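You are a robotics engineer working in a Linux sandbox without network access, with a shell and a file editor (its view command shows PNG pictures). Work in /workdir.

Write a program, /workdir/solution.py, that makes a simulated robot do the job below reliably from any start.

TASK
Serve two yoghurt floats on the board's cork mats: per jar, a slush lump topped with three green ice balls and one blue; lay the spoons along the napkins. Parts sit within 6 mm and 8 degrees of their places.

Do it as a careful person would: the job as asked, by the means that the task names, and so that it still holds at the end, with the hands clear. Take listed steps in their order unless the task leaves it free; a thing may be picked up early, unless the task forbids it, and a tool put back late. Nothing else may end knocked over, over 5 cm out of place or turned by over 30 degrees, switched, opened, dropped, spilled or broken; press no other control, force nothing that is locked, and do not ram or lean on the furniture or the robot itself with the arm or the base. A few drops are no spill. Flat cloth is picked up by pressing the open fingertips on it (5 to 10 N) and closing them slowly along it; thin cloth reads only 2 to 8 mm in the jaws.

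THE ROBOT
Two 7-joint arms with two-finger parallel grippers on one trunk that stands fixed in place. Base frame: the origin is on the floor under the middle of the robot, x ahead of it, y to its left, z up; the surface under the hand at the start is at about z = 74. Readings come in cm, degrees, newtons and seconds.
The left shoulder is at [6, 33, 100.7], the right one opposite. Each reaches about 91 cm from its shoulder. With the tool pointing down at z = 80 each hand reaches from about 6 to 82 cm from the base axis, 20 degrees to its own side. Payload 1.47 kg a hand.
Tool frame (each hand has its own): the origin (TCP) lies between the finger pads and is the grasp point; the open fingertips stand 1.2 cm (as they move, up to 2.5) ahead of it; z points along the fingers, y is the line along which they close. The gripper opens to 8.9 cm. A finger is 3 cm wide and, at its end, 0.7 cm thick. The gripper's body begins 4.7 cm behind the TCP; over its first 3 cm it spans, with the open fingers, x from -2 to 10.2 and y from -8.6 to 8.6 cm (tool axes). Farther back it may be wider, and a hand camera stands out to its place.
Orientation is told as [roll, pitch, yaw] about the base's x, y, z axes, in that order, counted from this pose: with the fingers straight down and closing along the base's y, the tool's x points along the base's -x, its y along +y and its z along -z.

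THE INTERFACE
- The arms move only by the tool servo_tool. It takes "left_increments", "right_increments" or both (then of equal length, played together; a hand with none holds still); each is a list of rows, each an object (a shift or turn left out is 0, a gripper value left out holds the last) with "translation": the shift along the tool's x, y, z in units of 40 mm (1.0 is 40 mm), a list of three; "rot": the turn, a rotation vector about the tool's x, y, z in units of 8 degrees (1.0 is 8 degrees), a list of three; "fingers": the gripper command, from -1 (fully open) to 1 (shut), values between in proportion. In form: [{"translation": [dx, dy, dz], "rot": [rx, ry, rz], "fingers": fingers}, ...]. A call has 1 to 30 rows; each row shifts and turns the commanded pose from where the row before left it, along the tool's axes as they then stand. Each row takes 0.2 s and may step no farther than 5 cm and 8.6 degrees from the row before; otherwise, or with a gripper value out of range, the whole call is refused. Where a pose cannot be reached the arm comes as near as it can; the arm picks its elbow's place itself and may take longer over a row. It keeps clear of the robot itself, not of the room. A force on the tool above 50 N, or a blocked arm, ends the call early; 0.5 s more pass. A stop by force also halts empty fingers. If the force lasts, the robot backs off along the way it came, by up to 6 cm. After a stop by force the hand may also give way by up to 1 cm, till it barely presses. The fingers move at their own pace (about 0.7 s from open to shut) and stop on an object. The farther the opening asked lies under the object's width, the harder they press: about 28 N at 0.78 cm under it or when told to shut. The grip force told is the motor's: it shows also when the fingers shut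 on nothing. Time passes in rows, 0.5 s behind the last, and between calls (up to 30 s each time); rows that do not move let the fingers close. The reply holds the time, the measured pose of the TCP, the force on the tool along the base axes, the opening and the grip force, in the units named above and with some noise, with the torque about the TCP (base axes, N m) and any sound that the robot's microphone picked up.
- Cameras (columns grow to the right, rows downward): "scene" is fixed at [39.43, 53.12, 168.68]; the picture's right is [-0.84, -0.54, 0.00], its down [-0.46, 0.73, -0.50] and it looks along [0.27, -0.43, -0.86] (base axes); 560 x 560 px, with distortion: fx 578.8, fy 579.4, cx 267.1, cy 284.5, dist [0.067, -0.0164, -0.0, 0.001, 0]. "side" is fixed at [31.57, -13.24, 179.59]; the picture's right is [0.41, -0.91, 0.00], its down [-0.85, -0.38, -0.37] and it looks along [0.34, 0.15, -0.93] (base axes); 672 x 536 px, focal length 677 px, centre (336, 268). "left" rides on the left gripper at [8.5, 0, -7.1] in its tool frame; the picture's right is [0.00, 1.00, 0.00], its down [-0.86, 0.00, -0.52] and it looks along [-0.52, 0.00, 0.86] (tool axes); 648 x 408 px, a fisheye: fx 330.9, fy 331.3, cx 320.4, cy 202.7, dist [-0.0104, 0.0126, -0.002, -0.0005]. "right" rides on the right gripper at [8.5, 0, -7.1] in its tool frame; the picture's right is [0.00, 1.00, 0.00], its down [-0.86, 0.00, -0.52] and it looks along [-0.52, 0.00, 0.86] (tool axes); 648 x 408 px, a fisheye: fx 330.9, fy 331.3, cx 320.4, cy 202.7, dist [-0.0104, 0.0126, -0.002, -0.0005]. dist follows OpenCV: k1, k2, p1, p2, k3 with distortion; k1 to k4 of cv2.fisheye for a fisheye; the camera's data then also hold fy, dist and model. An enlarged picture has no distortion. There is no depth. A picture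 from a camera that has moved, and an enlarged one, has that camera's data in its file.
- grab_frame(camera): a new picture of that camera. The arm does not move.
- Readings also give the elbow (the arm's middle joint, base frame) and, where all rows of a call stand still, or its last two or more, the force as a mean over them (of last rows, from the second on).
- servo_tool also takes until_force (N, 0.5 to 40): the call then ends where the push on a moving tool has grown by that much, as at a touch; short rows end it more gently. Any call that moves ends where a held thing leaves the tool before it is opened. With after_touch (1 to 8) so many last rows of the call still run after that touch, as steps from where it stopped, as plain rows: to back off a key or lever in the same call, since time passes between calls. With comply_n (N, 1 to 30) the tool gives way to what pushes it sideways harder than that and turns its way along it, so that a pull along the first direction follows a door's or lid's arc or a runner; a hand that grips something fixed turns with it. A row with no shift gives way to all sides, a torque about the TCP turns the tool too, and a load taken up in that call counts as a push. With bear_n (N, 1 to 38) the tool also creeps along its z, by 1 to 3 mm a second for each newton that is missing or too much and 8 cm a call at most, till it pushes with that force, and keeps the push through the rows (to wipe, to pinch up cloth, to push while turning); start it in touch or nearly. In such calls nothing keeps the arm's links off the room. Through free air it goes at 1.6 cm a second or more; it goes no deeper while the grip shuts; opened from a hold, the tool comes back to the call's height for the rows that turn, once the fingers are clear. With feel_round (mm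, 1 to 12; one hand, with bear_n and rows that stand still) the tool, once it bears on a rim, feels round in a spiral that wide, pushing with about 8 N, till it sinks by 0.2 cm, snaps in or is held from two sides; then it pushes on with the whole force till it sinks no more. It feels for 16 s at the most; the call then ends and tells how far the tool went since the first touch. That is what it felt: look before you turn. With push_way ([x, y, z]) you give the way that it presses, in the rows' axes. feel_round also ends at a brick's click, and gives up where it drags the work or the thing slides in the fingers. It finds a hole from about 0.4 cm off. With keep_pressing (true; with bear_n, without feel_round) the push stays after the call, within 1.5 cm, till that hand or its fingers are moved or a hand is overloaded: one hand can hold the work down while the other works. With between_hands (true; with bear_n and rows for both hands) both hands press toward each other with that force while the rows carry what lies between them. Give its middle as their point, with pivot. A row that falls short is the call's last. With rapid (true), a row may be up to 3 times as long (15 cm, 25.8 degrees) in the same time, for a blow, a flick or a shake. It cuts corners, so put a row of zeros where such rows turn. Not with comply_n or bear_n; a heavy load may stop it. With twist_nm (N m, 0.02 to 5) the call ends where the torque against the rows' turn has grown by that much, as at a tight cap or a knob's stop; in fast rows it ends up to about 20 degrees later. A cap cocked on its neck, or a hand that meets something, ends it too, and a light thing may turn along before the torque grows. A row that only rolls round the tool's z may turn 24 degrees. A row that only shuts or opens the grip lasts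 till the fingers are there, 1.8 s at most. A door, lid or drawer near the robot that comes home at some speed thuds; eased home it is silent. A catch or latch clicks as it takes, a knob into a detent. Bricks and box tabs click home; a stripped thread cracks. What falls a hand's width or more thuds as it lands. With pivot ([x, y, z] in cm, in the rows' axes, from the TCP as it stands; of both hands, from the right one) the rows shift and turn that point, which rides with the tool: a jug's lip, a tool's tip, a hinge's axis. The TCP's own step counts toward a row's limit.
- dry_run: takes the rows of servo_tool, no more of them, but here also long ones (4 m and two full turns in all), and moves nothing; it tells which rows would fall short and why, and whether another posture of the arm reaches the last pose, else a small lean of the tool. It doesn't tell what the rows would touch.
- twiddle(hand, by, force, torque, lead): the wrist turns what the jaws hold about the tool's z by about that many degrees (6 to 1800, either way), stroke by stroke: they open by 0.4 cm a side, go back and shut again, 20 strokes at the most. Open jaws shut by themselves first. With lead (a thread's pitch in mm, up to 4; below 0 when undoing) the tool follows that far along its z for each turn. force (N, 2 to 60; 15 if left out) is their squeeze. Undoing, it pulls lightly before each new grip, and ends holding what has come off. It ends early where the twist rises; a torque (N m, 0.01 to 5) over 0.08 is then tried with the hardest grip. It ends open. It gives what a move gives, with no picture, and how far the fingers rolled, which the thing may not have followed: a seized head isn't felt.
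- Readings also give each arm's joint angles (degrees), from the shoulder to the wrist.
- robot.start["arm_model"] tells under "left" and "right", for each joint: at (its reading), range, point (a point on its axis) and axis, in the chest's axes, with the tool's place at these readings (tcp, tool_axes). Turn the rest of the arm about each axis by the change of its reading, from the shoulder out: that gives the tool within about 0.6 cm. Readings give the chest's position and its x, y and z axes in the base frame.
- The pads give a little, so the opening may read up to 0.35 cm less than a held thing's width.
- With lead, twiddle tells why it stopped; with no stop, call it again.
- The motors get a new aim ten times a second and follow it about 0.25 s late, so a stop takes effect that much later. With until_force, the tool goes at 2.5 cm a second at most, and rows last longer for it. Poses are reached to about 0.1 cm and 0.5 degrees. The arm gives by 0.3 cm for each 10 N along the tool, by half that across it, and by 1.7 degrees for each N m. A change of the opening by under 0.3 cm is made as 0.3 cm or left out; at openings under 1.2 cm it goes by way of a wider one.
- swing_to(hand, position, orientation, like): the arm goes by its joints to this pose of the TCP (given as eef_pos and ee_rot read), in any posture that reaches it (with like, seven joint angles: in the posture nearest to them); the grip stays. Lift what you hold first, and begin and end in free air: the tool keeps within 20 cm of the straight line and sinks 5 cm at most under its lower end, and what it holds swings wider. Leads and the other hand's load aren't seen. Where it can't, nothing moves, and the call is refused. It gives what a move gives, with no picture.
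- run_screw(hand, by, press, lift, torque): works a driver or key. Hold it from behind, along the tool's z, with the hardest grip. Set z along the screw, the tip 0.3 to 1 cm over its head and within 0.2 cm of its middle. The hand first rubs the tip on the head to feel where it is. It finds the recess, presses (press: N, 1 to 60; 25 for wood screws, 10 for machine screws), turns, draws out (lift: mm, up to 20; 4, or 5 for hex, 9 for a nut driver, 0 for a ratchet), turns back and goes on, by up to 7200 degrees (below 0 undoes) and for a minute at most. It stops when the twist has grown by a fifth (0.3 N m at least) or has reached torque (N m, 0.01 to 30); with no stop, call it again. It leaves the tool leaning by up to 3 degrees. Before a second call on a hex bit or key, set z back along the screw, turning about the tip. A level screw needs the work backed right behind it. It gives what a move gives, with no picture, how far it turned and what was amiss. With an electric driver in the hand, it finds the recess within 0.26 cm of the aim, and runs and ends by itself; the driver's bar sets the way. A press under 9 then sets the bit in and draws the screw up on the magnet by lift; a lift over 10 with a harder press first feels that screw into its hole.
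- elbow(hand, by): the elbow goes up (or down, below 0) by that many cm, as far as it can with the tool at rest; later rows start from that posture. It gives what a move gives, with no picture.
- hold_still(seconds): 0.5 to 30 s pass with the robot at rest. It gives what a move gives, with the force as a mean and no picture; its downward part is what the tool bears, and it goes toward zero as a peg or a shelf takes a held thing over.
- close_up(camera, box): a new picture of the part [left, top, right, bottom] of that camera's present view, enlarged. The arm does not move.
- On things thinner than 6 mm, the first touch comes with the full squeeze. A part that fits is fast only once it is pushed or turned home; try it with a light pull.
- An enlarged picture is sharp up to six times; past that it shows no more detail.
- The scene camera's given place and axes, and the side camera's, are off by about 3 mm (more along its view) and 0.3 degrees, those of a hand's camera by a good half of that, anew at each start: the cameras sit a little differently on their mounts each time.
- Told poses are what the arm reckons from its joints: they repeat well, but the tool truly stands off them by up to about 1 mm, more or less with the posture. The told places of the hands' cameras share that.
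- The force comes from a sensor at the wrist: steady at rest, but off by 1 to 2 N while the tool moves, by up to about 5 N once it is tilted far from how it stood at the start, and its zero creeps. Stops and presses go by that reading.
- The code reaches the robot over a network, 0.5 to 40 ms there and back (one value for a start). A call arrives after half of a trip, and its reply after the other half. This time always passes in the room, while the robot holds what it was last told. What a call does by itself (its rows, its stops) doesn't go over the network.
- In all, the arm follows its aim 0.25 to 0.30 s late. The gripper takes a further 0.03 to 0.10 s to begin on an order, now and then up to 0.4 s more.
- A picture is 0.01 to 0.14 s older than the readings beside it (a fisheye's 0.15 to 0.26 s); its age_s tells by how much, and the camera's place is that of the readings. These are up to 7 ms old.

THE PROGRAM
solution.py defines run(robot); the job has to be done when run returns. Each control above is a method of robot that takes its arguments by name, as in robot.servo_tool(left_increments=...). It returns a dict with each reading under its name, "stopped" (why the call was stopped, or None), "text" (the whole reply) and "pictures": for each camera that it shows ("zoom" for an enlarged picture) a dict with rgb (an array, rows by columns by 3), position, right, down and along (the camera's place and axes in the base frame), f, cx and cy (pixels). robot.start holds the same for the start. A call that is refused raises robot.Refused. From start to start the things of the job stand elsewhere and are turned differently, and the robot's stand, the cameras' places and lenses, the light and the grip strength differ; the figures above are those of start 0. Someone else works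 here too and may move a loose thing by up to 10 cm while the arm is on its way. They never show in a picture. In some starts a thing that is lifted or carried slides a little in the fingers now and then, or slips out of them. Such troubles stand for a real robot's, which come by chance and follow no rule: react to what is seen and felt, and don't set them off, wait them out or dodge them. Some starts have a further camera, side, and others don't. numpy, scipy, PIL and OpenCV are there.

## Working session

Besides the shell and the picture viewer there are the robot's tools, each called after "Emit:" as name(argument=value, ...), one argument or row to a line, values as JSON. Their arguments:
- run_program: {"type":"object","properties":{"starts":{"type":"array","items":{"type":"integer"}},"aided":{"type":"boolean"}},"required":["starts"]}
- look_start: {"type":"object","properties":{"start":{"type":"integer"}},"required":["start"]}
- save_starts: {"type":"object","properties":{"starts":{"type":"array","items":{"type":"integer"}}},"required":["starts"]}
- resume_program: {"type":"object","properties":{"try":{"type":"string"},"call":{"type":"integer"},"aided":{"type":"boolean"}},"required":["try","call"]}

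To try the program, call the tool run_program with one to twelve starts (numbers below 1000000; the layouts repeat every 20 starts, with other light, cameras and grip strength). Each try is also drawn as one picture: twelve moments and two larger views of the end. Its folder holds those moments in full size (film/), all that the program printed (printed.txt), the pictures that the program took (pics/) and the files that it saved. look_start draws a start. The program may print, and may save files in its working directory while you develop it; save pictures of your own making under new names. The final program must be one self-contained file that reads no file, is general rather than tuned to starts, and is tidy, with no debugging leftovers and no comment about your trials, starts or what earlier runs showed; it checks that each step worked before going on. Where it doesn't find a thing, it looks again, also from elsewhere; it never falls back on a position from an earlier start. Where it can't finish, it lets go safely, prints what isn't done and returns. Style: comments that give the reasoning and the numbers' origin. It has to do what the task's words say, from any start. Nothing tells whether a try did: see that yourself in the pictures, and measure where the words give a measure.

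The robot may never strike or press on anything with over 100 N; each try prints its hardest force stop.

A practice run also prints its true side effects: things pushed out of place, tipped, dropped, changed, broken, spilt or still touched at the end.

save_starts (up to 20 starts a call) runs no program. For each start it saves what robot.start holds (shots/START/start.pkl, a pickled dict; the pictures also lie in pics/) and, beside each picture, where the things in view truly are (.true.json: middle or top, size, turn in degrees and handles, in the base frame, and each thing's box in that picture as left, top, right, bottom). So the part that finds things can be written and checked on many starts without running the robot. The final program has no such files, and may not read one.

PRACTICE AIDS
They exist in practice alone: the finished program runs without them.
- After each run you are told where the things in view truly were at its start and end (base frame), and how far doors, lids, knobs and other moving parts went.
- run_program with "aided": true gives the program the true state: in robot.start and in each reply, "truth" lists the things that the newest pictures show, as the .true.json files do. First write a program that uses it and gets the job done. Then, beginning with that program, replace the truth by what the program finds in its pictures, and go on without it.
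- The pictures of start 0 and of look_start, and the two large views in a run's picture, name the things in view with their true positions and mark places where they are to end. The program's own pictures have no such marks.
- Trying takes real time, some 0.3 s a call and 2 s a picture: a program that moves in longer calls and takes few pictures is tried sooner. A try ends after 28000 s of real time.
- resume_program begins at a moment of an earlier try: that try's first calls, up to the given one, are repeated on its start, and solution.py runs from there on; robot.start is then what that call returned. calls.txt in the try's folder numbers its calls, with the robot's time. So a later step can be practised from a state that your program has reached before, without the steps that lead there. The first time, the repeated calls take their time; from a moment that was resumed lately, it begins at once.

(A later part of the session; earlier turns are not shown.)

View /tmp/a.png

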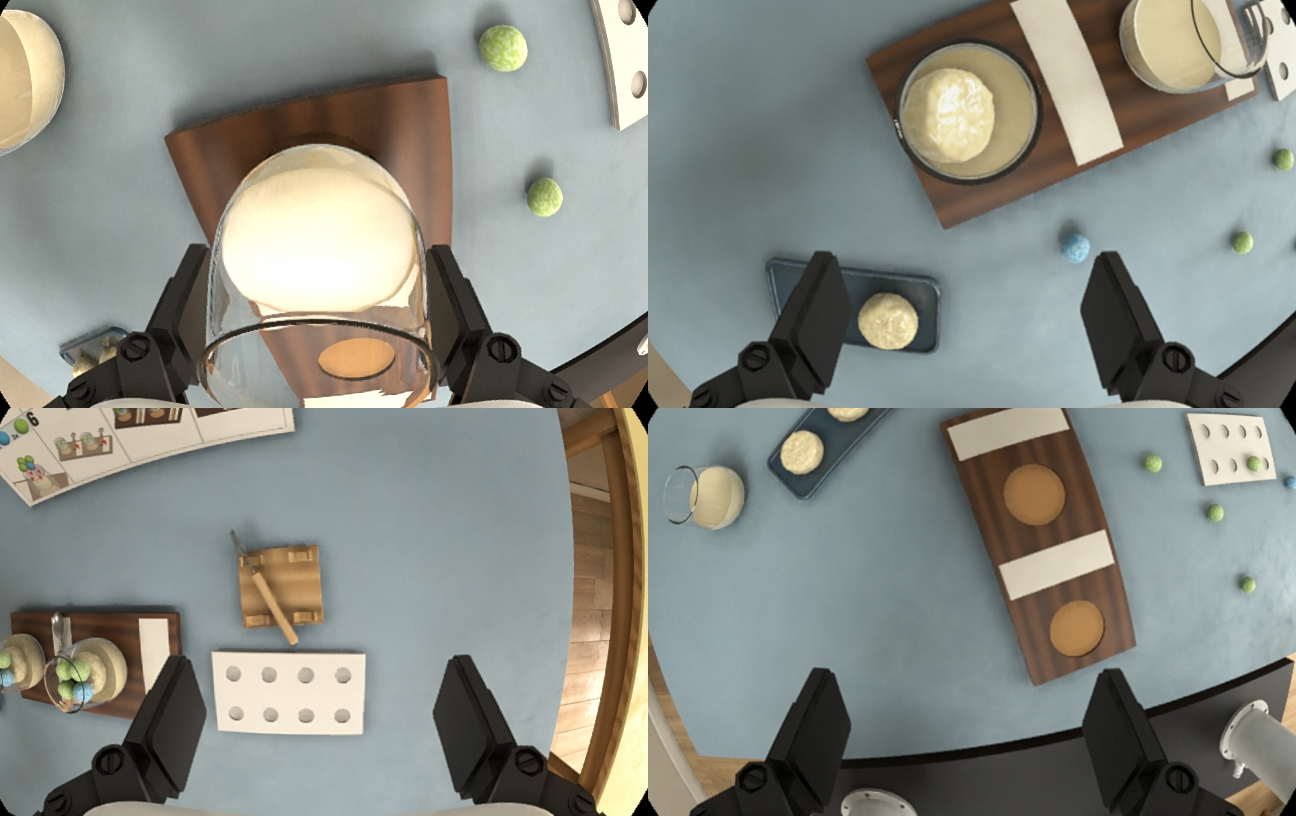

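```bash
cd /workdir && wc -l src/*.py && cat src/a_head.py src/b_arm.py
```

```text
  133 src/a_head.py
  225 src/b_arm.py
  254 src/c_view.py
  221 src/d_find.py
  376 src/e_plan.py
  546 src/f_job.py
 1755 total
"""Serve two yoghurt floats as the instruction card on the table shows them.

Order: jars onto the cork mats, a slush lump into each, four ice balls onto each lump, spoons
onto the napkins.  Everything is found with the two hand cameras.  Lengths are in cm, angles in
degrees, forces in N; a place is [x, y, z, yaw] of a thing's middle in the base frame.
"""
import contextlib
import itertools
from dataclasses import dataclass

import cv2
import numpy as np
from scipy import ndimage, optimize
from scipy.spatial.transform import Rotation

# ---------------------------------------------------------------------------------------------
# The things, with their sizes as measured in rectified pictures.

TABLE = 74.0                  # height of the table top
BALLS = ("green", "blue")
KINDS = ("jar", "lump", *BALLS, "spoon")
RADIUS = {"jar": 4.05, "lump": 2.48, "green": 1.2, "blue": 1.2, "spoon": 7.1}
HALF = {"jar": 4.6, "lump": 1.3, "green": 1.2, "blue": 1.2, "spoon": 0.5}    # half the height
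RIM, MOUTH = 3.2, 3.08        # radius of a jar's rim: its middle and its inside
LUMP_IN_JAR = 0.1             # a lump's middle rests this far above its jar's middle
# A spoon's own axes: u across it, v toward its bowl.  Boxes are (u0, u1, v0, v1).
HANDLE = (-0.52, 0.52, -7.1, 1.65)
BOWL = (-1.25, 1.25, 3.5, 6.9)
# The board's own axes: u along it toward the napkin at its end, v across; its place is its top.
BOARD = (-16.0, 16.0, -7.0, 7.0)
BOARD_TOP = TABLE + 1.7
MATS, MAT_RADIUS, MAT_DEPTH = (-11.0, 5.0), 3.45, 0.5
NAPKINS = [(u - 2.0, u + 2.0, -6.4, 6.4) for u in (-3.0, 13.0)]
# The card's plan view shows the balls in a square round the jar's axis, blue toward +u and -v.
# Given are each ball's direction from the axis, and where it waits till the last one is in.
TOPPING = (("green", 135.0, 135.0), ("green", 45.0, 51.0), ("green", 225.0, 219.0),
           ("blue", -45.0, -45.0))
TOPPING_RADIUS = 1.73         # four 2.4 cm balls that all but touch
AT_WALL = 2.05                # a ball this far from the jar's axis lies against the glass
# The card stands on a foot 42 wide and leans back; its place is the middle of that foot, with
# u pointing behind it.
CARD_HALF, CARD_HEIGHT, CARD_LEAN = 21.0, 26.0, 28.0


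class Trouble(Exception):
    """A step went otherwise than planned: the hands are cleared and the table is looked over."""


class OutOfReach(Trouble):
    """A move fell short, with the arm stretched out or a joint at its end."""


@dataclass(eq=False)
class Thing:
    kind: str
    place: np.ndarray
    served: bool = False

    def beside(self, points):
        """Level distance of points from the thing."""
        u, v, z = np.moveaxis(to_own(self.place, points), -1, 0)
        if self.kind == "spoon":
            return np.minimum(outside(HANDLE, u, v), outside(BOWL, u, v))
        if self.kind == "jar":    # it narrows from its belly to its rim
            return np.hypot(u, v) - np.interp(z, (-0.6, HALF["jar"]), (RADIUS["jar"], RIM + 0.15))
        return np.hypot(u, v) - RADIUS[self.kind]


def unit(degrees):
    """Level direction(s) as 3-vectors."""
    a = np.radians(degrees)
    return np.stack([np.cos(a), np.sin(a), 0.0 * a], -1)


def wrap(degrees):
    return (degrees + 180.0) % 360.0 - 180.0


def apart(a, b):
    """Level distance between two places."""
    return float(np.hypot(a[0] - b[0], a[1] - b[1]))


def direction(start, points):
    """Level direction from a place to the point(s)."""
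    d = np.asarray(points)[..., :2] - start[:2]
    return np.degrees(np.arctan2(d[..., 1], d[..., 0]))


def axes_of(place):
    return np.array([unit(place[3]), unit(place[3] + 90.0), [0.0, 0.0, 1.0]])


def to_room(place, points):
    return place[:3] + np.asarray(points) @ axes_of(place)


def to_own(place, points):
    return (np.asarray(points) - place[:3]) @ axes_of(place).T


def outside(box, u, v):
    """Distance of (u, v) from a box, below zero within it."""
    du, dv = np.maximum(box[0] - u, u - box[1]), np.maximum(box[2] - v, v - box[3])
    return corner(du, dv)


def over_box(place, box, points):
    """The same for points of the room and a box in the own axes of a place."""
    own = to_own(place, points)
    return outside(box, own[..., 0], own[..., 1])


def corner(a, b):
    """Signed distance from a corner, given the signed distances from its two faces."""
    return np.hypot(np.maximum(a, 0.0), np.maximum(b, 0.0)) + np.minimum(np.maximum(a, b), 0.0)


def block(xs, ys, zs, step=0.8):
    """Points along the twelve edges of a box."""
    lines = [np.linspace(a, b, 2 + int(abs(b - a) / step)) for a, b in (xs, ys, zs)]
    points = np.array(list(itertools.product(*lines)))
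    on_face = (points == points.min(0)) | (points == points.max(0))
    return points[on_face.sum(1) >= 2]


def skin(kind):
    """Points on a thing's surface, in its own axes."""
    if kind == "spoon":
        return np.vstack([block(box[:2], box[2:], (-0.5, 0.5)) for box in (HANDLE, BOWL)])
    ring = RADIUS[kind] * unit(np.arange(0.0, 360.0, 15.0))
    return np.vstack([ring * size + [0.0, 0.0, height * HALF[kind]]
                      for size, height in ((0.75, -1.0), (1.0, -0.5), (1.0, 0.4), (0.83, 1.0))])


# ---------------------------------------------------------------------------------------------
# Arms.  A pose is [x, y, z, heading, tilt, roll]: the heading is the way the hand's camera
# stands out from the tool, the tilt swings the fingers toward that heading about their closing
# line (which so stays level), and the roll tips the closing line.

HANDS = ("left", "right")
SIDE = {"left": 1.0, "right": -1.0}
OPEN = 8.9                    # widest opening of the jaws
PAD = 1.55                    # half the width of a finger pad
TRAVEL = 90.0                 # TCP height at which the hand and a held lump clear a served jar


def tool_axes(pose):
    """The tool's x, y, z axes as matrix columns, for one pose or an array of poses."""
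    pose = np.asarray(pose, float)
    angles = np.stack([pose[..., 5], -pose[..., 4], pose[..., 3]], -1).reshape(-1, 3)
    turned = Rotation.from_euler("xyz", angles, degrees=True).as_matrix()
    return turned.reshape(pose.shape[:-1] + (3, 3)) * [1.0, -1.0, -1.0]


def pose_with(point, in_tool, heading, tilt, roll=0.0):
    """The pose(s) with the tool-frame point in_tool at the given point of the room."""
    poses = np.stack(np.broadcast_arrays(0.0, 0.0, 0.0, heading, tilt, roll), -1)
    poses[..., :3] = point - np.einsum("...ij,...j->...i", tool_axes(poses), in_tool)
    return poses


def carried(poses, cloud):
    """Where a cloud of tool-frame points is at each of the poses."""
    return poses[:, None, :3] + np.einsum("nij,pj->npi", tool_axes(poses), cloud)


def shifted(pose, by):
    return pose + np.r_[by, 0.0, 0.0, 0.0]


def raised(pose, z=TRAVEL):
    return shifted(pose, [0.0, 0.0, max(z - pose[2], 0.0)])


def tip(gap):
    """How far the fingertips stand ahead of the TCP: they swing on 5.5 cm links, from 1.2 cm
    when fully open to 2.5 cm when nearly shut."""
    return np.sqrt(5.5 ** 2 - (gap / 2 - 0.9) ** 2) - 3.0


def gripper(gap):
    """The gripper's convex parts as clouds of tool-frame points, from the fingertips back."""
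    g, t = gap / 2, tip(gap)
    knee = np.array([0.0, np.interp(gap, (1.0, 7.7), (5.6, 8.3)),
                     -np.interp(gap, (1.0, 5.0, 7.7), (4.0, 5.0, 6.2))])
    link = block((-0.7, 0.7), (g + 1.0, g + 3.0), (t - 5.5, t - 6.5))
    finger = [block((-PAD, PAD), (g, g + 0.7), (t, t - 3.8)),
              block((-0.75, 0.75), (g + 0.7, g + 1.35), (t - 0.85, t - 4.2)),
              block((-1.4, 1.4), (g, g + 1.7), (t - 3.6, t - 5.4)),
              np.vstack([link, knee + block((-0.7, 0.7), (-0.8, 0.0), (0.0, -1.0))])]
    body = [block((-2.3, 2.3), (-5.2, 5.2), (-4.7, -9.0), 1.6),
            block((-5.6, 3.7), (-4.3, 4.3), (-8.3, -15.5), 2.5),
            block((7.5, 11.1), (-1.6, 1.6), (-6.6, -9.9), 1.2)]       # the camera
    return finger + [part * [1.0, -1.0, 1.0] for part in finger] + body


class Arm:
    """One arm: what it can reach, and moves between poses."""

    def __init__(self, link, hand):
        self.link, self.hand = link, hand
        model = link.robot.start["arm_model"][hand]
        joints = np.array(model["point"]) + link.reading["chest position"]
        self.shoulder = joints[0]
        upper, fore = (np.linalg.norm(joints[a] - joints[b]) for a, b in ((3, 0), (4, 3)))
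        self.span = upper + fore
        # The wrist's middle lies behind the TCP and off the tool's axis, to any side.
        along = np.array(model["tool_axes"][2])
        wrist = np.array(model["tcp"]) - model["point"][4]
        self.wrist_back = wrist @ along
        self.wrist_side = np.linalg.norm(wrist - self.wrist_back * along)
        self.home = np.array([32.0, SIDE[hand] * 48.0, 100.0, 0.0, 0.0, 0.0])
        self.aim = None
        self.sync()

    def bearing(self, point):
        """Direction from the shoulder to the point(s): the heading with the last joint midway."""
        return direction(self.shoulder, point)

    def read(self, name):
        return self.link.reading[f"{self.hand}_{name}"]

    @property
    def gap(self):
        return self.read("finger_gap")

    def measured(self):
        """The pose as read, its heading counted through as the last joint stands."""
        roll, pitch, yaw = self.read("ee_rot")
        place = np.array(self.read("eef_pos"))
        if self.aim is None:
            near = self.bearing(place) + SIDE[self.hand] * self.read("joint angles")[6]
        else:
            near = self.aim[3]
        return np.r_[place, near + wrap(yaw + 180.0 - near), pitch, -roll]

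    def sync(self):
        """Go on from the measured pose, so that small offsets never add up."""
        self.aim = self.measured()

    def slack(self, poses):
        """Reach to spare (cm) at each pose; below zero it is out of the arm's range."""
        poses = np.asarray(poses)
        along = tool_axes(poses)[..., 2]
        flange = poses[..., :3] - self.wrist_back * along
        d = flange - self.shoulder
        axial = (d * along).sum(-1)
        radial = np.linalg.norm(d - axial[..., None] * along, axis=-1)
        stretch = np.hypot(axial, radial - self.wrist_side)
        # The last joint ends at 175 degrees; 25 are kept for the elbow's own swing.
        twist = 150.0 - np.abs(poses[..., 3] - self.bearing(flange))
        # Near the shoulder the elbow folds up and the first joint would have to whip round.
        folded = np.minimum(stretch - 22.0, np.hypot(d[..., 0], d[..., 1]) - 17.0)
        return np.minimum(np.minimum(self.span - 0.8 - stretch, folded), twist / 5.0)

    def rows(self, poses, gap=None):
        """Servo rows that lead through the poses, each in the axes of the one before."""
        rows, last = [], self.aim
        for pose in poses:
            axes = tool_axes(last)
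            turn = Rotation.from_matrix(axes.T @ tool_axes(pose)).as_rotvec(degrees=True)
            rows.append({"translation": (axes.T @ (pose[:3] - last[:3]) / 4.0).tolist(),
                         "rot": (turn / 8.0).tolist()})
            last = pose
        if gap is not None:
            rows[0]["fingers"] = float(np.clip(1.0 - 2.0 * gap / OPEN, -1.0, 1.0))
        return rows

    def steps(self, way, step):
        """The waypoints cut into rows of at most step cm and 8 degrees, eased at each end."""
        poses, last = [], self.aim
        for goal in way:
            d = goal - last
            length = max(np.linalg.norm(d[:3]) / step, np.abs(d[3:]).sum() / 8.0)
            if length > 1e-3:
                count = np.arange(1.0, np.ceil(length) + 3)
                speed = np.minimum(np.minimum(count, count[::-1]) / 3.0, 1.0)
                poses += [last + d * s for s in np.cumsum(speed) / speed.sum()]
            last = goal
        return poses or [last]

    def play(self, poses, gap=None, **options):
        """Run the poses as rows; returns why that was stopped, or None."""
        return self.link.play({self: poses}, gap, **options)

    def move(self, *way, step=4.0, gap=None):
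        return self.play(self.steps(way, step), gap)

    def rise(self, z):
        """Go straight up to that height, as nearly as the joints allow."""
        for _ in range(12):
            with contextlib.suppress(OutOfReach):
                self.move(raised(self.aim, z), step=2.0)
                return

    def askew(self):
        """Whether the elbow has wandered so far round that the first joint may meet its end, or
        the wrist has flipped, which costs 15 cm of reach."""
        angles = self.read("joint angles")
        return not -20.0 < angles[2] < 80.0 or abs(angles[4]) > 90.0 or angles[5] < 0.0

    def swing_home(self):
        """Go home by the joints, which brings the elbow back up over the line to the hand."""
        self.link.reading = self.link.robot.swing_to(
            hand=self.hand, position=self.home[:3].tolist(), orientation=[0.0, 0.0, 180.0],
            like=[-45.0, -37.0, 14.0, 143.0, 8.0, 73.0, -38.0])
        self.aim = None
        self.sync()

    def feel(self, goal, force, step):
        """Move in a line until the push grows by force; returns True if something was met."""
        count = max(1, int(np.ceil(np.linalg.norm(goal[:3] - self.aim[:3]) / step)))
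        poses = np.linspace(self.aim, goal, count + 1)[1:]
        return self.play(list(poses), until_force=force) is not None

    def grip(self, gap):
        """Set the opening; the still rows behind it cover the gripper's late start."""
        self.play([self.aim] * 3, gap)

    def settle(self):
        """Let the arm come to rest: it follows 0.3 s late and pictures are up to 0.3 s old."""
        self.link.reading = self.link.robot.hold_still(seconds=0.5)
        self.sync()

    def trim(self, pose):
        """Come to rest at the pose more exactly than one move does, which misses by 0.1 cm."""
        self.settle()
        for _ in range(3):
            if apart(self.aim, pose) > 0.04:
                self.play([pose])
                self.settle()


class Link:
    """The robot's controls, with the newest readings."""

    def __init__(self, robot):
        self.robot, self.reading = robot, robot.start

    def play(self, ways, gap=None, **options):
        """Lead each arm through its poses, all at once; returns why that was stopped, or None."""
        count = max(len(way) for way in ways.values())
        for first in range(0, count, 30):
            parts = {arm: (way + way[-1:] * count)[first:min(first + 30, count)]
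                     for arm, way in ways.items()}
            rows = {f"{arm.hand}_increments": arm.rows(part, gap) for arm, part in parts.items()}
            self.reading = self.robot.servo_tool(**rows, **options)
            stopped, short = self.reading["stopped"], "out of reach" in self.reading["text"]
            for arm, part in parts.items():
                arm.aim = part[-1]
                if stopped or short:
                    arm.sync()
            if stopped:
                return stopped
            if short:
                raise OutOfReach("an arm fell short of its aim")
        return None
```

```bash
cd /workdir && cat src/c_view.py src/d_find.py
```

```text
# ---------------------------------------------------------------------------------------------
# Pictures.  Colours are log ratios to green, less those of the table, which takes the camera's
# cast out.  Measured so (red, blue): green ball (-.03, -.43), blue ball (-.20, .08), yoghurt and
# slush (.17, -.25), spoon handle (.28, -.38), board (.41, -.30), paper (.12, -.10).

CAMERA = np.array([8.5, 0.0, -7.1])       # a hand camera's place in the tool frame
CELL = 0.25                               # side of a cell of the maps of the table
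MAP_X, MAP_Y = np.meshgrid(np.arange(18.0, 100.0, CELL), np.arange(-70.0, 70.0, CELL),
                           indexing="ij")


def level(z):
    """The maps' cells as points at the height z."""
    return np.stack([MAP_X, MAP_Y, np.full_like(MAP_X, z)], -1)


def cells(points):
    """Map indices of points."""
    index = np.rint((points[..., :2] - [MAP_X[0, 0], MAP_Y[0, 0]]) / CELL).astype(int)
    index = np.clip(index, 0, np.array(MAP_X.shape) - 1)
    return index[..., 0], index[..., 1]


class View:
    """One picture of a hand camera, with the parts that the gripper covers marked as unseen."""

    def __init__(self, picture, pose, gap):
        self.picture, self.pose, self.gap = picture, pose, gap
        self.axes = np.array([picture["right"], picture["down"], picture["along"]])
        self.eye = np.array(picture["position"], float)
        self.rgb = cv2.GaussianBlur(np.asarray(picture["rgb"], np.float32), (0, 0), 0.7)
        self.chroma = np.log(self.rgb[..., ::2] + 8.0) - np.log(self.rgb[..., 1:2] + 8.0)
        self.maps = {"light": self.rgb.mean(2) / 150.0,        # the table reads about 150
                     "burnt": np.float32(self.rgb.max(2) > 248)}
        rows, columns = np.indices(self.rgb.shape[:2])
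        # The fisheye's corners are black and the gripper's body fills the lowest rows.
        self.seen = ((np.hypot(columns - picture["cx"], rows - picture["cy"]) < 335)
                     & (rows < 385)).astype(np.uint8)

    def calibrate(self, shift, cast):
        """Apply the camera's true place on its mount and the table's colour as it sees it."""
        self.eye = self.picture["position"] + tool_axes(self.pose) @ shift
        red, blue = np.moveaxis(self.chroma - np.float32(cast), 2, 0)
        light = self.maps["light"]
        self.maps.update(red=red, green=-red - blue, blue=blue - red, cream=red - blue,
                         tan=(red - blue) * light, tint=np.hypot(red, blue),
                         slush=red - blue + 0.4 * light, steel=red - blue - 0.5 * light,
                         line=cv2.morphologyEx(light, cv2.MORPH_BLACKHAT, np.ones((7, 7))))
        for part in gripper(self.gap)[:8]:
            self.hide(self.pose[:3] + part @ tool_axes(self.pose).T)
        return self

    def project(self, points):
        """Pixel indices of points, by the fisheye model."""
        p = self.picture
        q = (points - self.eye) @ self.axes.T
        off = np.hypot(q[..., 0], q[..., 1]) + 1e-9
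        angle = np.minimum(np.arctan2(off, q[..., 2]), 1.5)
        scale = angle * np.polyval([*p["dist"][::-1], 1.0], angle ** 2) / off
        pixels = q[..., :2] * scale[..., None] * [p["f"], p["fy"]] + [p["cx"], p["cy"]]
        return (pixels - 0.5).astype(np.float32)

    def hide(self, points):
        """Mark what lies behind a convex cloud of points as unseen."""
        hull = cv2.convexHull(np.rint(self.project(points)).astype(np.int32))
        cv2.fillConvexPoly(self.seen, hull, 0)
        cv2.polylines(self.seen, [hull], True, 0, 6)

    def sample(self, feature, points):
        """The feature at a 2-D array of points, and which of them are seen."""
        pixels = self.project(points)
        values = cv2.remap(self.maps[feature], pixels, None, cv2.INTER_LINEAR,
                           borderMode=cv2.BORDER_REPLICATE)
        return values, cv2.remap(self.seen, pixels, None, cv2.INTER_NEAREST) > 0


def top_view(views, feature, z):
    """The feature on the level z as a map, mostly from the steepest views; 0 where unseen."""
    points = level(z)
    total, weights = 0.0, 1e-9
    for view in views:
        values, seen = view.sample(feature, points)
        weight = seen * ((view.eye[2] - z) / np.linalg.norm(points - view.eye, axis=-1)) ** 10
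        weight *= 1.0 - 0.99 * view.sample("burnt", points)[0]
        total, weights = total + weight * values, weights + weight
    return np.float32(total / weights)


def matches(image, area, pattern, size, floor, spacing, yaws=(0.0,)):
    """Where in the area a map is higher within a pattern than on each of its sides, as (x, y, yaw),
    the best first.  pattern(u, v) gives the inner region and the sides, out to size."""
    x, y = np.meshgrid(*[np.arange(-size, size + CELL / 2, CELL)] * 2, indexing="ij")
    scores = []
    for c, s, _ in unit(np.asarray(yaws)):
        within, *sides = (np.float32(region / region.sum())
                          for region in pattern(c * x + s * y, c * y - s * x))
        scores.append(np.min([cv2.filter2D(image, -1, within - side) for side in sides], 0))
    best, turn = np.max(scores, 0) * area, np.argmax(scores, 0)
    found = []
    while best.max() > floor and len(found) < 16:
        at = np.unravel_index(best.argmax(), best.shape)
        found.append((MAP_X[at], MAP_Y[at], yaws[turn[at]]))
        best[np.hypot(MAP_X - MAP_X[at], MAP_Y - MAP_Y[at]) < spacing] = 0.0
    return found


# ---------------------------------------------------------------------------------------------
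# Fitting an outline to the edges in one or more views.

@dataclass
class Edge:
    """A chain of points with the feature higher on its left, as the camera sees it."""
    points: np.ndarray
    feature: str
    step: float               # a step in the feature that is clearly this edge
    rough: float = 0.04       # how far the true edge may wander from the chain
    form: str = "step"        # or "either" side higher, or a thin dark "line"


@dataclass
class Fit:
    place: np.ndarray
    agree: float              # share of the seen outline that has an edge where it should
    weakest: float            # the same for its worst edge, low also if that is hardly seen
    cover: float              # share of the outline that is seen, in the best view


def profiles(view, outline, place, offsets):
    """For each piece of the outline: edge strength across it, the blur of that, whether it is
    seen, how each number of the place moves it, and which edge it belongs to."""
    edges = outline(view, place)
    nudged = [outline(view, place + nudge) for nudge in 0.01 * np.eye(len(place))]
    pitch = offsets[1] - offsets[0]
    for k, edge in enumerate(edges):
        middles = (edge.points[1:] + edge.points[:-1]) / 2
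        rays = middles - view.eye
        across = np.cross(rays, np.diff(edge.points, axis=0))
        across /= np.linalg.norm(across, axis=1, keepdims=True)
        values, seen = view.sample(edge.feature,
                                   middles[:, None] + offsets[:, None] * across[:, None])
        blur = np.hypot(edge.rough, np.linalg.norm(rays, axis=1).mean() / view.picture["f"])
        width = blur / pitch
        order = 2 if edge.form == "line" else 1
        slope = ndimage.gaussian_filter1d(values, width, order=order, mode="nearest")
        # Scaled so that a sharp step, or a line as wide as the blur, reads its own height.
        strength = 2.5 * (-width) ** order * slope / edge.step
        if edge.form == "either":
            strength = np.abs(strength)
        moves = np.array([other[k].points - edge.points for other in nudged]) / 0.01
        levers = np.einsum("pnc,nc->np", (moves[:, 1:] + moves[:, :-1]) / 2, across)
        yield (strength * seen, np.full(len(rays), blur), seen[:, len(offsets) // 2], levers,
               np.full(len(rays), k))


def fit(views, outline, guess, search, doubt):
    """The place near guess at which outline(view, place) lies on edges.  Each number is first
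    searched within +-search, then all are refined, held to the guess within about doubt."""
    guess, search, doubt = (np.asarray(a, float) for a in (guess, search, doubt))
    place, pitch = guess.copy(), 0.04
    for stage in range(4):
        reach = 0.6 if stage else 0.6 + 1.5 * search[:3].max()
        offsets = pitch * np.arange(-int(reach / pitch), int(reach / pitch) + 1)
        parts = [[np.concatenate(a) for a in zip(*profiles(view, outline, place, offsets))]
                 for view in views]
        cover = max(part[2].mean() for part in parts)
        strength, blur, seen, levers, owner = (np.concatenate(a) for a in zip(*parts))
        if seen.sum() < 6:
            return Fit(guess, 0.0, 0.0, 0.0)
        if stage == 0:
            votes = ndimage.uniform_filter1d(np.tanh(np.maximum(strength, -0.2)), 3)
            trials = np.array(list(itertools.product(
                *[np.linspace(-s, s, 17) if s else [0.0] for s in search])), np.float32)
            index = np.rint((trials @ np.float32(levers.T) - offsets[0]) / pitch).astype(int)
            totals = votes[np.arange(len(votes)), index.clip(0, len(offsets) - 1)].sum(1)
            place += trials[totals.argmax()]
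            continue
        strength, blur, levers = strength[seen], blur[seen], levers[seen]
        near = strength * (np.abs(offsets) < (4.0 - 0.6 * stage) * blur[:, None])
        peak = near[:, 1:-1].argmax(1) + 1
        low, top, high = (strength[np.arange(len(peak)), peak + k] for k in (-1, 0, 1))
        between = np.clip((high - low) / np.maximum(4 * top - 2 * low - 2 * high, 1e-6), -1, 1)
        errors, change = offsets[peak] + pitch * between, np.zeros(len(place))
        for _ in range(5):
            misfit = (errors - levers @ change) / blur
            weight = np.clip(top, 0.0, 1.0) ** 2 / blur ** 2 / (1.0 + misfit ** 2) ** 2
            change = np.linalg.solve(levers.T * weight @ levers + np.diag(doubt ** -2.0),
                                     levers.T * weight @ errors + (guess - place) / doubt ** 2)
        place += change
    good = (top > 0.5) & (np.abs(misfit) < 1.5)
    shares = np.bincount(owner[seen], good, owner.max() + 1) / np.maximum(
        np.bincount(owner, seen), 0.4 * np.bincount(owner))
    return Fit(place, good.mean(), shares.min(), cover)


def chain(a, b, step=0.3):
    return np.linspace(a, b, 2 + int(np.linalg.norm(np.subtract(b, a)) / step))


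def loop(box, step=0.3):
    """A level box's outline, anticlockwise from above."""
    corners = [(box[i], box[j], 0.0) for i, j in ((0, 2), (1, 2), (1, 3), (0, 3), (0, 2))]
    return np.vstack([chain(a, b, step)[:-1] for a, b in zip(corners, corners[1:])]
                     + corners[:1])


CIRCLE = unit(np.linspace(0.0, 360.0, 61))


def silhouette(view, middle, radius, half, rounding):
    """The outline of an upright drum with rounded edges; a ball if all three sizes are equal."""
    ray = middle - view.eye
    distance = np.linalg.norm(ray)
    side = np.cross(ray, view.axes[1])
    side /= np.linalg.norm(side)
    lean = radius / distance
    normals = (CIRCLE[:, :2] @ [side, np.cross(side, ray / distance)] * np.sqrt(1 - lean ** 2)
               - lean * ray / distance)
    level = normals * [1.0, 1.0, 0.0]
    points = ((radius - rounding) * level / np.linalg.norm(level, axis=1, keepdims=True)
              + rounding * normals)
    points[:, 2] += (half - rounding) * np.tanh(8.0 * normals[:, 2])
    return middle + points


def finger_outline(view, shift):
    """The edges of the fully open pads as they seem to stand if the camera is off its told place
    by shift.  That is some 0.15 cm on each axis, as much as a ball has to spare in a jar."""
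    inner, outer, end, side = 4.465, 5.24, 1.075, 1.48
    pieces = (((-side, inner, end - 2.6), (-side, inner, end - 0.15)),
              ((0.15 - side, inner, end), (1.2, inner, end)),
              ((side, inner + 0.25, end), (side, inner + 0.6, end)),
              ((side, outer, end - 0.2), (side, outer, end - 2.2)))
    chains = [np.linspace(a, b, 13) for a, b in pieces]
    chains += [points[::-1] * [1.0, -1.0, 1.0] for points in chains]
    return [Edge(view.pose[:3] + (points - shift) @ tool_axes(view.pose).T, "light", 0.3, 0.02)
            for points in chains]


def table_cast(views):
    """The table's colour in a camera: it fills most of the working area."""
    points = level(TABLE)[48:240:4, 80:-80:4]
    colours = []
    for view in views:
        columns, rows = np.rint(view.project(points.reshape(-1, 3))).astype(int).T
        above_fingers = (rows >= 0) & (rows < 240) & (columns > 40) & (columns < 600)
        at = rows[above_fingers], columns[above_fingers]
        colours.append(view.chroma[at][view.maps["burnt"][at] == 0])
    colours = np.concatenate(colours)
    cast = np.median(colours, 0)
    for _ in range(3):
        cast = np.median(colours[np.linalg.norm(colours - cast, axis=1) < 0.07], 0)
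    return cast


# ---------------------------------------------------------------------------------------------
# Finding the things: a coarse match on a top view gives candidates, and one counts only if its
# whole outline then fits the pictures at a height where such a thing can lie.

def outline_of(kind):
    """The function that gives a thing's edges, for a view and a place.  Balls and lumps have no
    yaw; their fourth number is by how much they look larger than they usually do."""
    def ball(view, place):
        size, step = 1.15 + place[3], 0.2 if kind == "green" else 0.12
        return [Edge(silhouette(view, place[:3], size, size, size), kind, step, 0.03)]

    def lump(view, place):
        points = silhouette(view, place[:3], 2.55 + place[3], HALF[kind] + place[3], 0.9)
        return [Edge(points, "slush", 0.25, 0.08)]

    def sunk_lump(view, place):       # as cream as the yoghurt, but it casts a shadow on that
        points = silhouette(view, place[:3], 2.5 + place[3], HALF["lump"] + place[3], 0.9)
        return [Edge(points, "light", 0.1, 0.07)]

    def jar(view, place):
        rim = place[:3] + RIM * CIRCLE + [0.0, 0.0, HALF[kind] - 0.1]
        return [Edge(rim, "light", 0.12, 0.07, "line")]

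    def spoon(view, place):
        u0, u1, v0, v1 = BOWL
        bowl = CIRCLE[::2] * [u1, (v1 - v0) / 2, 0.0] + [0.0, (v0 + v1) / 2, 0.1]
        return [Edge(to_room(place, loop(HANDLE, 0.2) + [0.0, 0.0, 0.2]), "tan", 0.1, 0.06),
                Edge(to_room(place, bowl), "steel", 0.2, 0.06, "either")]

    def board(view, place):
        cork = [MAT_RADIUS * CIRCLE + [u, 0.0, 0.0] for u in MATS]
        return ([Edge(to_room(place, loop(box)), "light", 0.5) for box in NAPKINS]
                + [Edge(to_room(place, mat), "tan", 0.2, 0.15) for mat in cork])

    def card(view, place):
        top = 6.0 * np.array([np.tan(np.radians(CARD_LEAN)), 0.0, 1.0])
        left, right = np.array([[0.0, CARD_HALF, 0.0], [0.0, -CARD_HALF, 0.0]])
        return [Edge(to_room(place, chain(a, b, 0.5)), "light", 0.15, 0.15)
                for a, b in ((left + top, left), (left, right), (right, right + top))]

    return {"jar": jar, "lump": lump, "sunk lump": sunk_lump, "spoon": spoon, "board": board,
            "card": card}.get(kind, ball)


def nearest(views, place, count):
    """The views that show a place from nearest, of those that show it at all."""
    around = place[:3] + 2.0 * CIRCLE[None, ::10]
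    showing = [view for view in views if view.sample("light", around)[1].mean() > 0.3]
    return sorted(showing, key=lambda view: np.linalg.norm(view.eye - place[:3]))[:count]


def looks_like(view, kind, place):
    """Whether the colour within a fitted outline is that of the kind."""
    middle, radius = {"jar": (-1.0, 2.0), "lump": (0.5, 1.6)}.get(kind, (0.0, 0.8))
    points = np.linspace(0.2, 1.0, 4)[:, None, None] * radius * CIRCLE[::4] + [0.0, 0.0, middle]
    if kind == "spoon":
        points = chain((0.0, -6.0, 0.4), (0.0, 1.0, 0.4))[None]

    def colour(feature):
        values, seen = view.sample(feature, to_room(place, points))
        return np.median(values[seen]) if seen.any() else np.nan

    # The dish and the board are darker than any of them, unless the hand is near and shades them.
    if not colour("light") > np.interp(view.eye[2] - place[2], (12.0, 30.0), (0.2, 0.55)):
        return False
    if kind in BALLS:
        return colour(kind) > (0.25 if kind == "green" else 0.13)
    if kind == "spoon":
        return colour("cream") > 0.35 and colour("green") > -0.05
    creamy = colour("cream") > 0.28 and colour("red") < 0.27 and colour("green") < 0.22
    return creamy or colour("burnt") > 0.5


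def refit(views, kind, guess, search=0.6, expected=True):
    """The fit of a thing that lies about at the guess, or None if it is not there.  Where none is
    expected, each of its edges has to show, not just most of the outline."""
    spoon = kind == "spoon"
    guess = np.r_[guess[:3], guess[3] if spoon else 0.0]
    found = fit(views, outline_of(kind), guess, (search, search, 0.0, 5.0 * spoon),
                (1.0, 1.0, 0.5, 10.0) if spoon else (1.0, 1.0, 0.2, 0.04))
    enough = 0.4 if kind in BALLS else 0.55       # the balls' colours tell much by themselves
    if ((found.agree if expected else found.weakest) < enough or found.cover < 0.5
            or abs(found.place[2] - guess[2]) > 2.0):
        return None
    # A jar that is expected may be full already, so its colour tells nothing.
    return found if expected and kind == "jar" or looks_like(views[-1], kind, found.place) else None


def ring(inner, outer):
    return lambda u, v: (np.hypot(u, v) >= inner) & (np.hypot(u, v) <= outer)


def candidates(views, kind, area, floor):
    """Rough places where a thing of the kind may lie, at about the height of that floor."""
    def blobs(feature, z, top, radius, least):
        image = np.clip(top_view(views, feature, z) / top, 0.0, 1.0)
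        within, around = ring(0.0, 0.85 * radius), ring(radius + 0.4, radius + 1.0)
        found = matches(image, area, lambda u, v: (within(u, v), around(u, v)), radius + 1.0, least,
                        1.6 * radius)
        return [np.array([x, y, z, 0.0]) for x, y, _ in found]

    z = floor + HALF[kind]
    if kind in BALLS:
        return blobs(kind, z, 0.35 if kind == "green" else 0.22, RADIUS[kind], 0.25)
    if kind == "lump":
        return blobs("slush", z + 0.4, 0.9, RADIUS[kind], 0.15)
    if kind == "jar":
        image = np.clip(top_view(views, "line", z + HALF[kind]) / 0.2, 0.0, 1.0)
        on, inner, outer = ring(3.0, 3.4), ring(2.3, 2.7), ring(3.7, 4.1)
        found = matches(image, area, lambda u, v: (on(u, v), inner(u, v), outer(u, v)), 4.25, 0.1, 2.0)
        return [np.array([x, y, z, 0.0]) for x, y, _ in found]

    def handle(u, v):
        return [outside((middle - 0.3, middle + 0.3, -4.4, 4.4), u, v) < 0.0
                for middle in (0.0, -1.0, 1.0)]

    z += 1.4                  # most likely it lies on its rest
    found = matches(top_view(views, "tan", z), area, handle, 4.75, 0.04, 2.5, np.arange(0, 180, 6.0))
    back = (HANDLE[2] + HANDLE[3]) / 2
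    return [np.r_[[x, y, z] - back * unit(yaw + end + 90.0), yaw + end]
            for x, y, yaw in found for end in (0.0, 180.0)]


def find(views, kind, area, floor=TABLE, known=()):
    """The places of all things of a kind that the views show, the clearest first.  The views are
    tried singly, as the two cameras disagree by up to 0.4 cm from afar."""
    fits = []
    for n, guess in enumerate([*known, *candidates(views, kind, area, floor)]):
        tries = (refit([view], kind, guess, 1.0, n < len(known)) for view in nearest(views, guess, 3))
        fits += itertools.islice(filter(None, tries), 1)
    places, grips = [], []
    for found in sorted(fits, key=lambda found: -found.weakest):
        grip = to_room(found.place, [0.0, -2.7 if kind == "spoon" else 0.0, 0.0])
        if all(apart(grip, other) > min(1.5 * RADIUS[kind], 3.0) for other in grips):
            places.append(found.place)
            grips.append(grip)
    return places


def find_sunk_lump(view, jar):
    """The place of the lump in a jar that is seen from above, in a list; empty if it has none."""
    found = fit([view], outline_of("sunk lump"), np.r_[jar[:2], jar[2] + LUMP_IN_JAR, 0.0],
                (1.3, 1.3, 0.0, 0.0), (2.0, 2.0, 0.05, 0.05))
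    return [found.place] if found.agree > 0.55 else []


def slide_of(view, kind, middle):
    """How far a ball or lump that was taken at the tool-frame point middle has slid toward the
    fingertips; None if it is gone.  One view can't tell which way it slid, as the outline is too
    lumpy to give its distance, so that is taken to be downward."""
    def in_room(place):
        return np.r_[view.pose[:3] + tool_axes(view.pose) @ place[:3], place[3]]

    found = fit([view], lambda view, place: outline_of(kind)(view, in_room(place)), np.r_[middle, 0.0],
                (0.0, 0.0, 1.0, 0.15), (0.02, 0.05, 1.0, 0.1))
    slide_of.last = found
    if found.agree > 0.35 and looks_like(view, kind, in_room(found.place)):
        return found.place[2] - middle[2]
    return None


def fit_board(views, guess, search):
    return fit(views, outline_of("board"), guess, (search, search, 0.0, 4.0 * search),
               (1.0, 1.0, 0.01, 5.0))


def find_board(views, area, yaws):
    """The board is the one large reddish thing.  Turned half round it would still have its
    napkins and one mat in place, so several candidates are compared."""
    def pattern(u, v):
        edge = outside(BOARD, u, v)
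        paper = np.min([outside(box, u, v) for box in NAPKINS], 0) < 0.0
        return (edge < 0.0) & ~paper, paper | ((edge > 0.0) & (edge < 1.0))

    image = np.clip((top_view(views, "red", BOARD_TOP) - 0.12) / 0.2, 0.0, 1.0)
    guesses = []
    for x, y, yaw in matches(image, area, pattern, 18.5, 0.2, 5.0, yaws)[:3]:
        guess = np.array([x, y, BOARD_TOP, yaw])
        between_napkins = np.mean(NAPKINS, 0)[:2].mean()
        guesses += [guess, np.r_[to_room(guess, [2 * between_napkins, 0.0, 0.0]), yaw + 180.0]]
    fits = [fit_board(views, guess, 1.5) for guess in guesses
            if np.abs(wrap(guess[3] - yaws)).min() < 10.0]
    best = max(fits, key=lambda found: found.agree, default=None)
    return best.place if best and best.agree > 0.6 else None


def find_card(views, area):
    """The card is the only pale thing that wide; it faces the robot."""
    def pattern(u, v):
        edge = outside((0.0, 3.0, -CARD_HALF, CARD_HALF), u, v)
        return edge < 0.0, (edge > 0.0) & (edge < 2.0) & (u < 3.0)

    image = np.clip(top_view(views, "cream", TABLE) / 0.15, 0.0, 1.0)
    for x, y, yaw in matches(image, area, pattern, 23.5, 0.3, 5.0, np.arange(-30, 31, 3.0))[:3]:
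        found = fit(views, outline_of("card"), [x, y, TABLE, yaw], (1.0, 1.5, 0.0, 2.0),
                    (1.0, 1.0, 0.01, 3.0))
        if found.agree > 0.4:
            return found.place
    return None


def hide_card(view, card):
    """The card shows balls and jars too.  It is hidden strip by strip, as the fisheye bends it."""
    if card is not None:
        top = CARD_HEIGHT * np.array([np.tan(np.radians(CARD_LEAN)), 0.0, 1.0])
        for v in np.arange(-CARD_HALF, CARD_HALF, 3.0):
            sides = [chain((0.0, side, 0.0), top + (0.0, side, 0.0), 4.0) for side in (v, v + 3.0)]
            view.hide(to_room(card, np.vstack(sides)))


def bare_table(views):
    """The cells that show nothing but the table, and the table's whole top."""
    light = top_view(views, "light", TABLE)
    bare = (top_view(views, "tint", TABLE) < 0.085) & (light > 0.65 * np.median(light))
    labels = ndimage.label(ndimage.binary_opening(bare, iterations=4))[0]
    largest = labels == np.bincount(labels[labels > 0], minlength=1).argmax()
    top = np.zeros(bare.shape, np.uint8)
    cv2.fillConvexPoly(top, cv2.convexHull(cv2.findNonZero(np.uint8(largest))), 1)
    return bare, ndimage.binary_erosion(top, iterations=4)
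```

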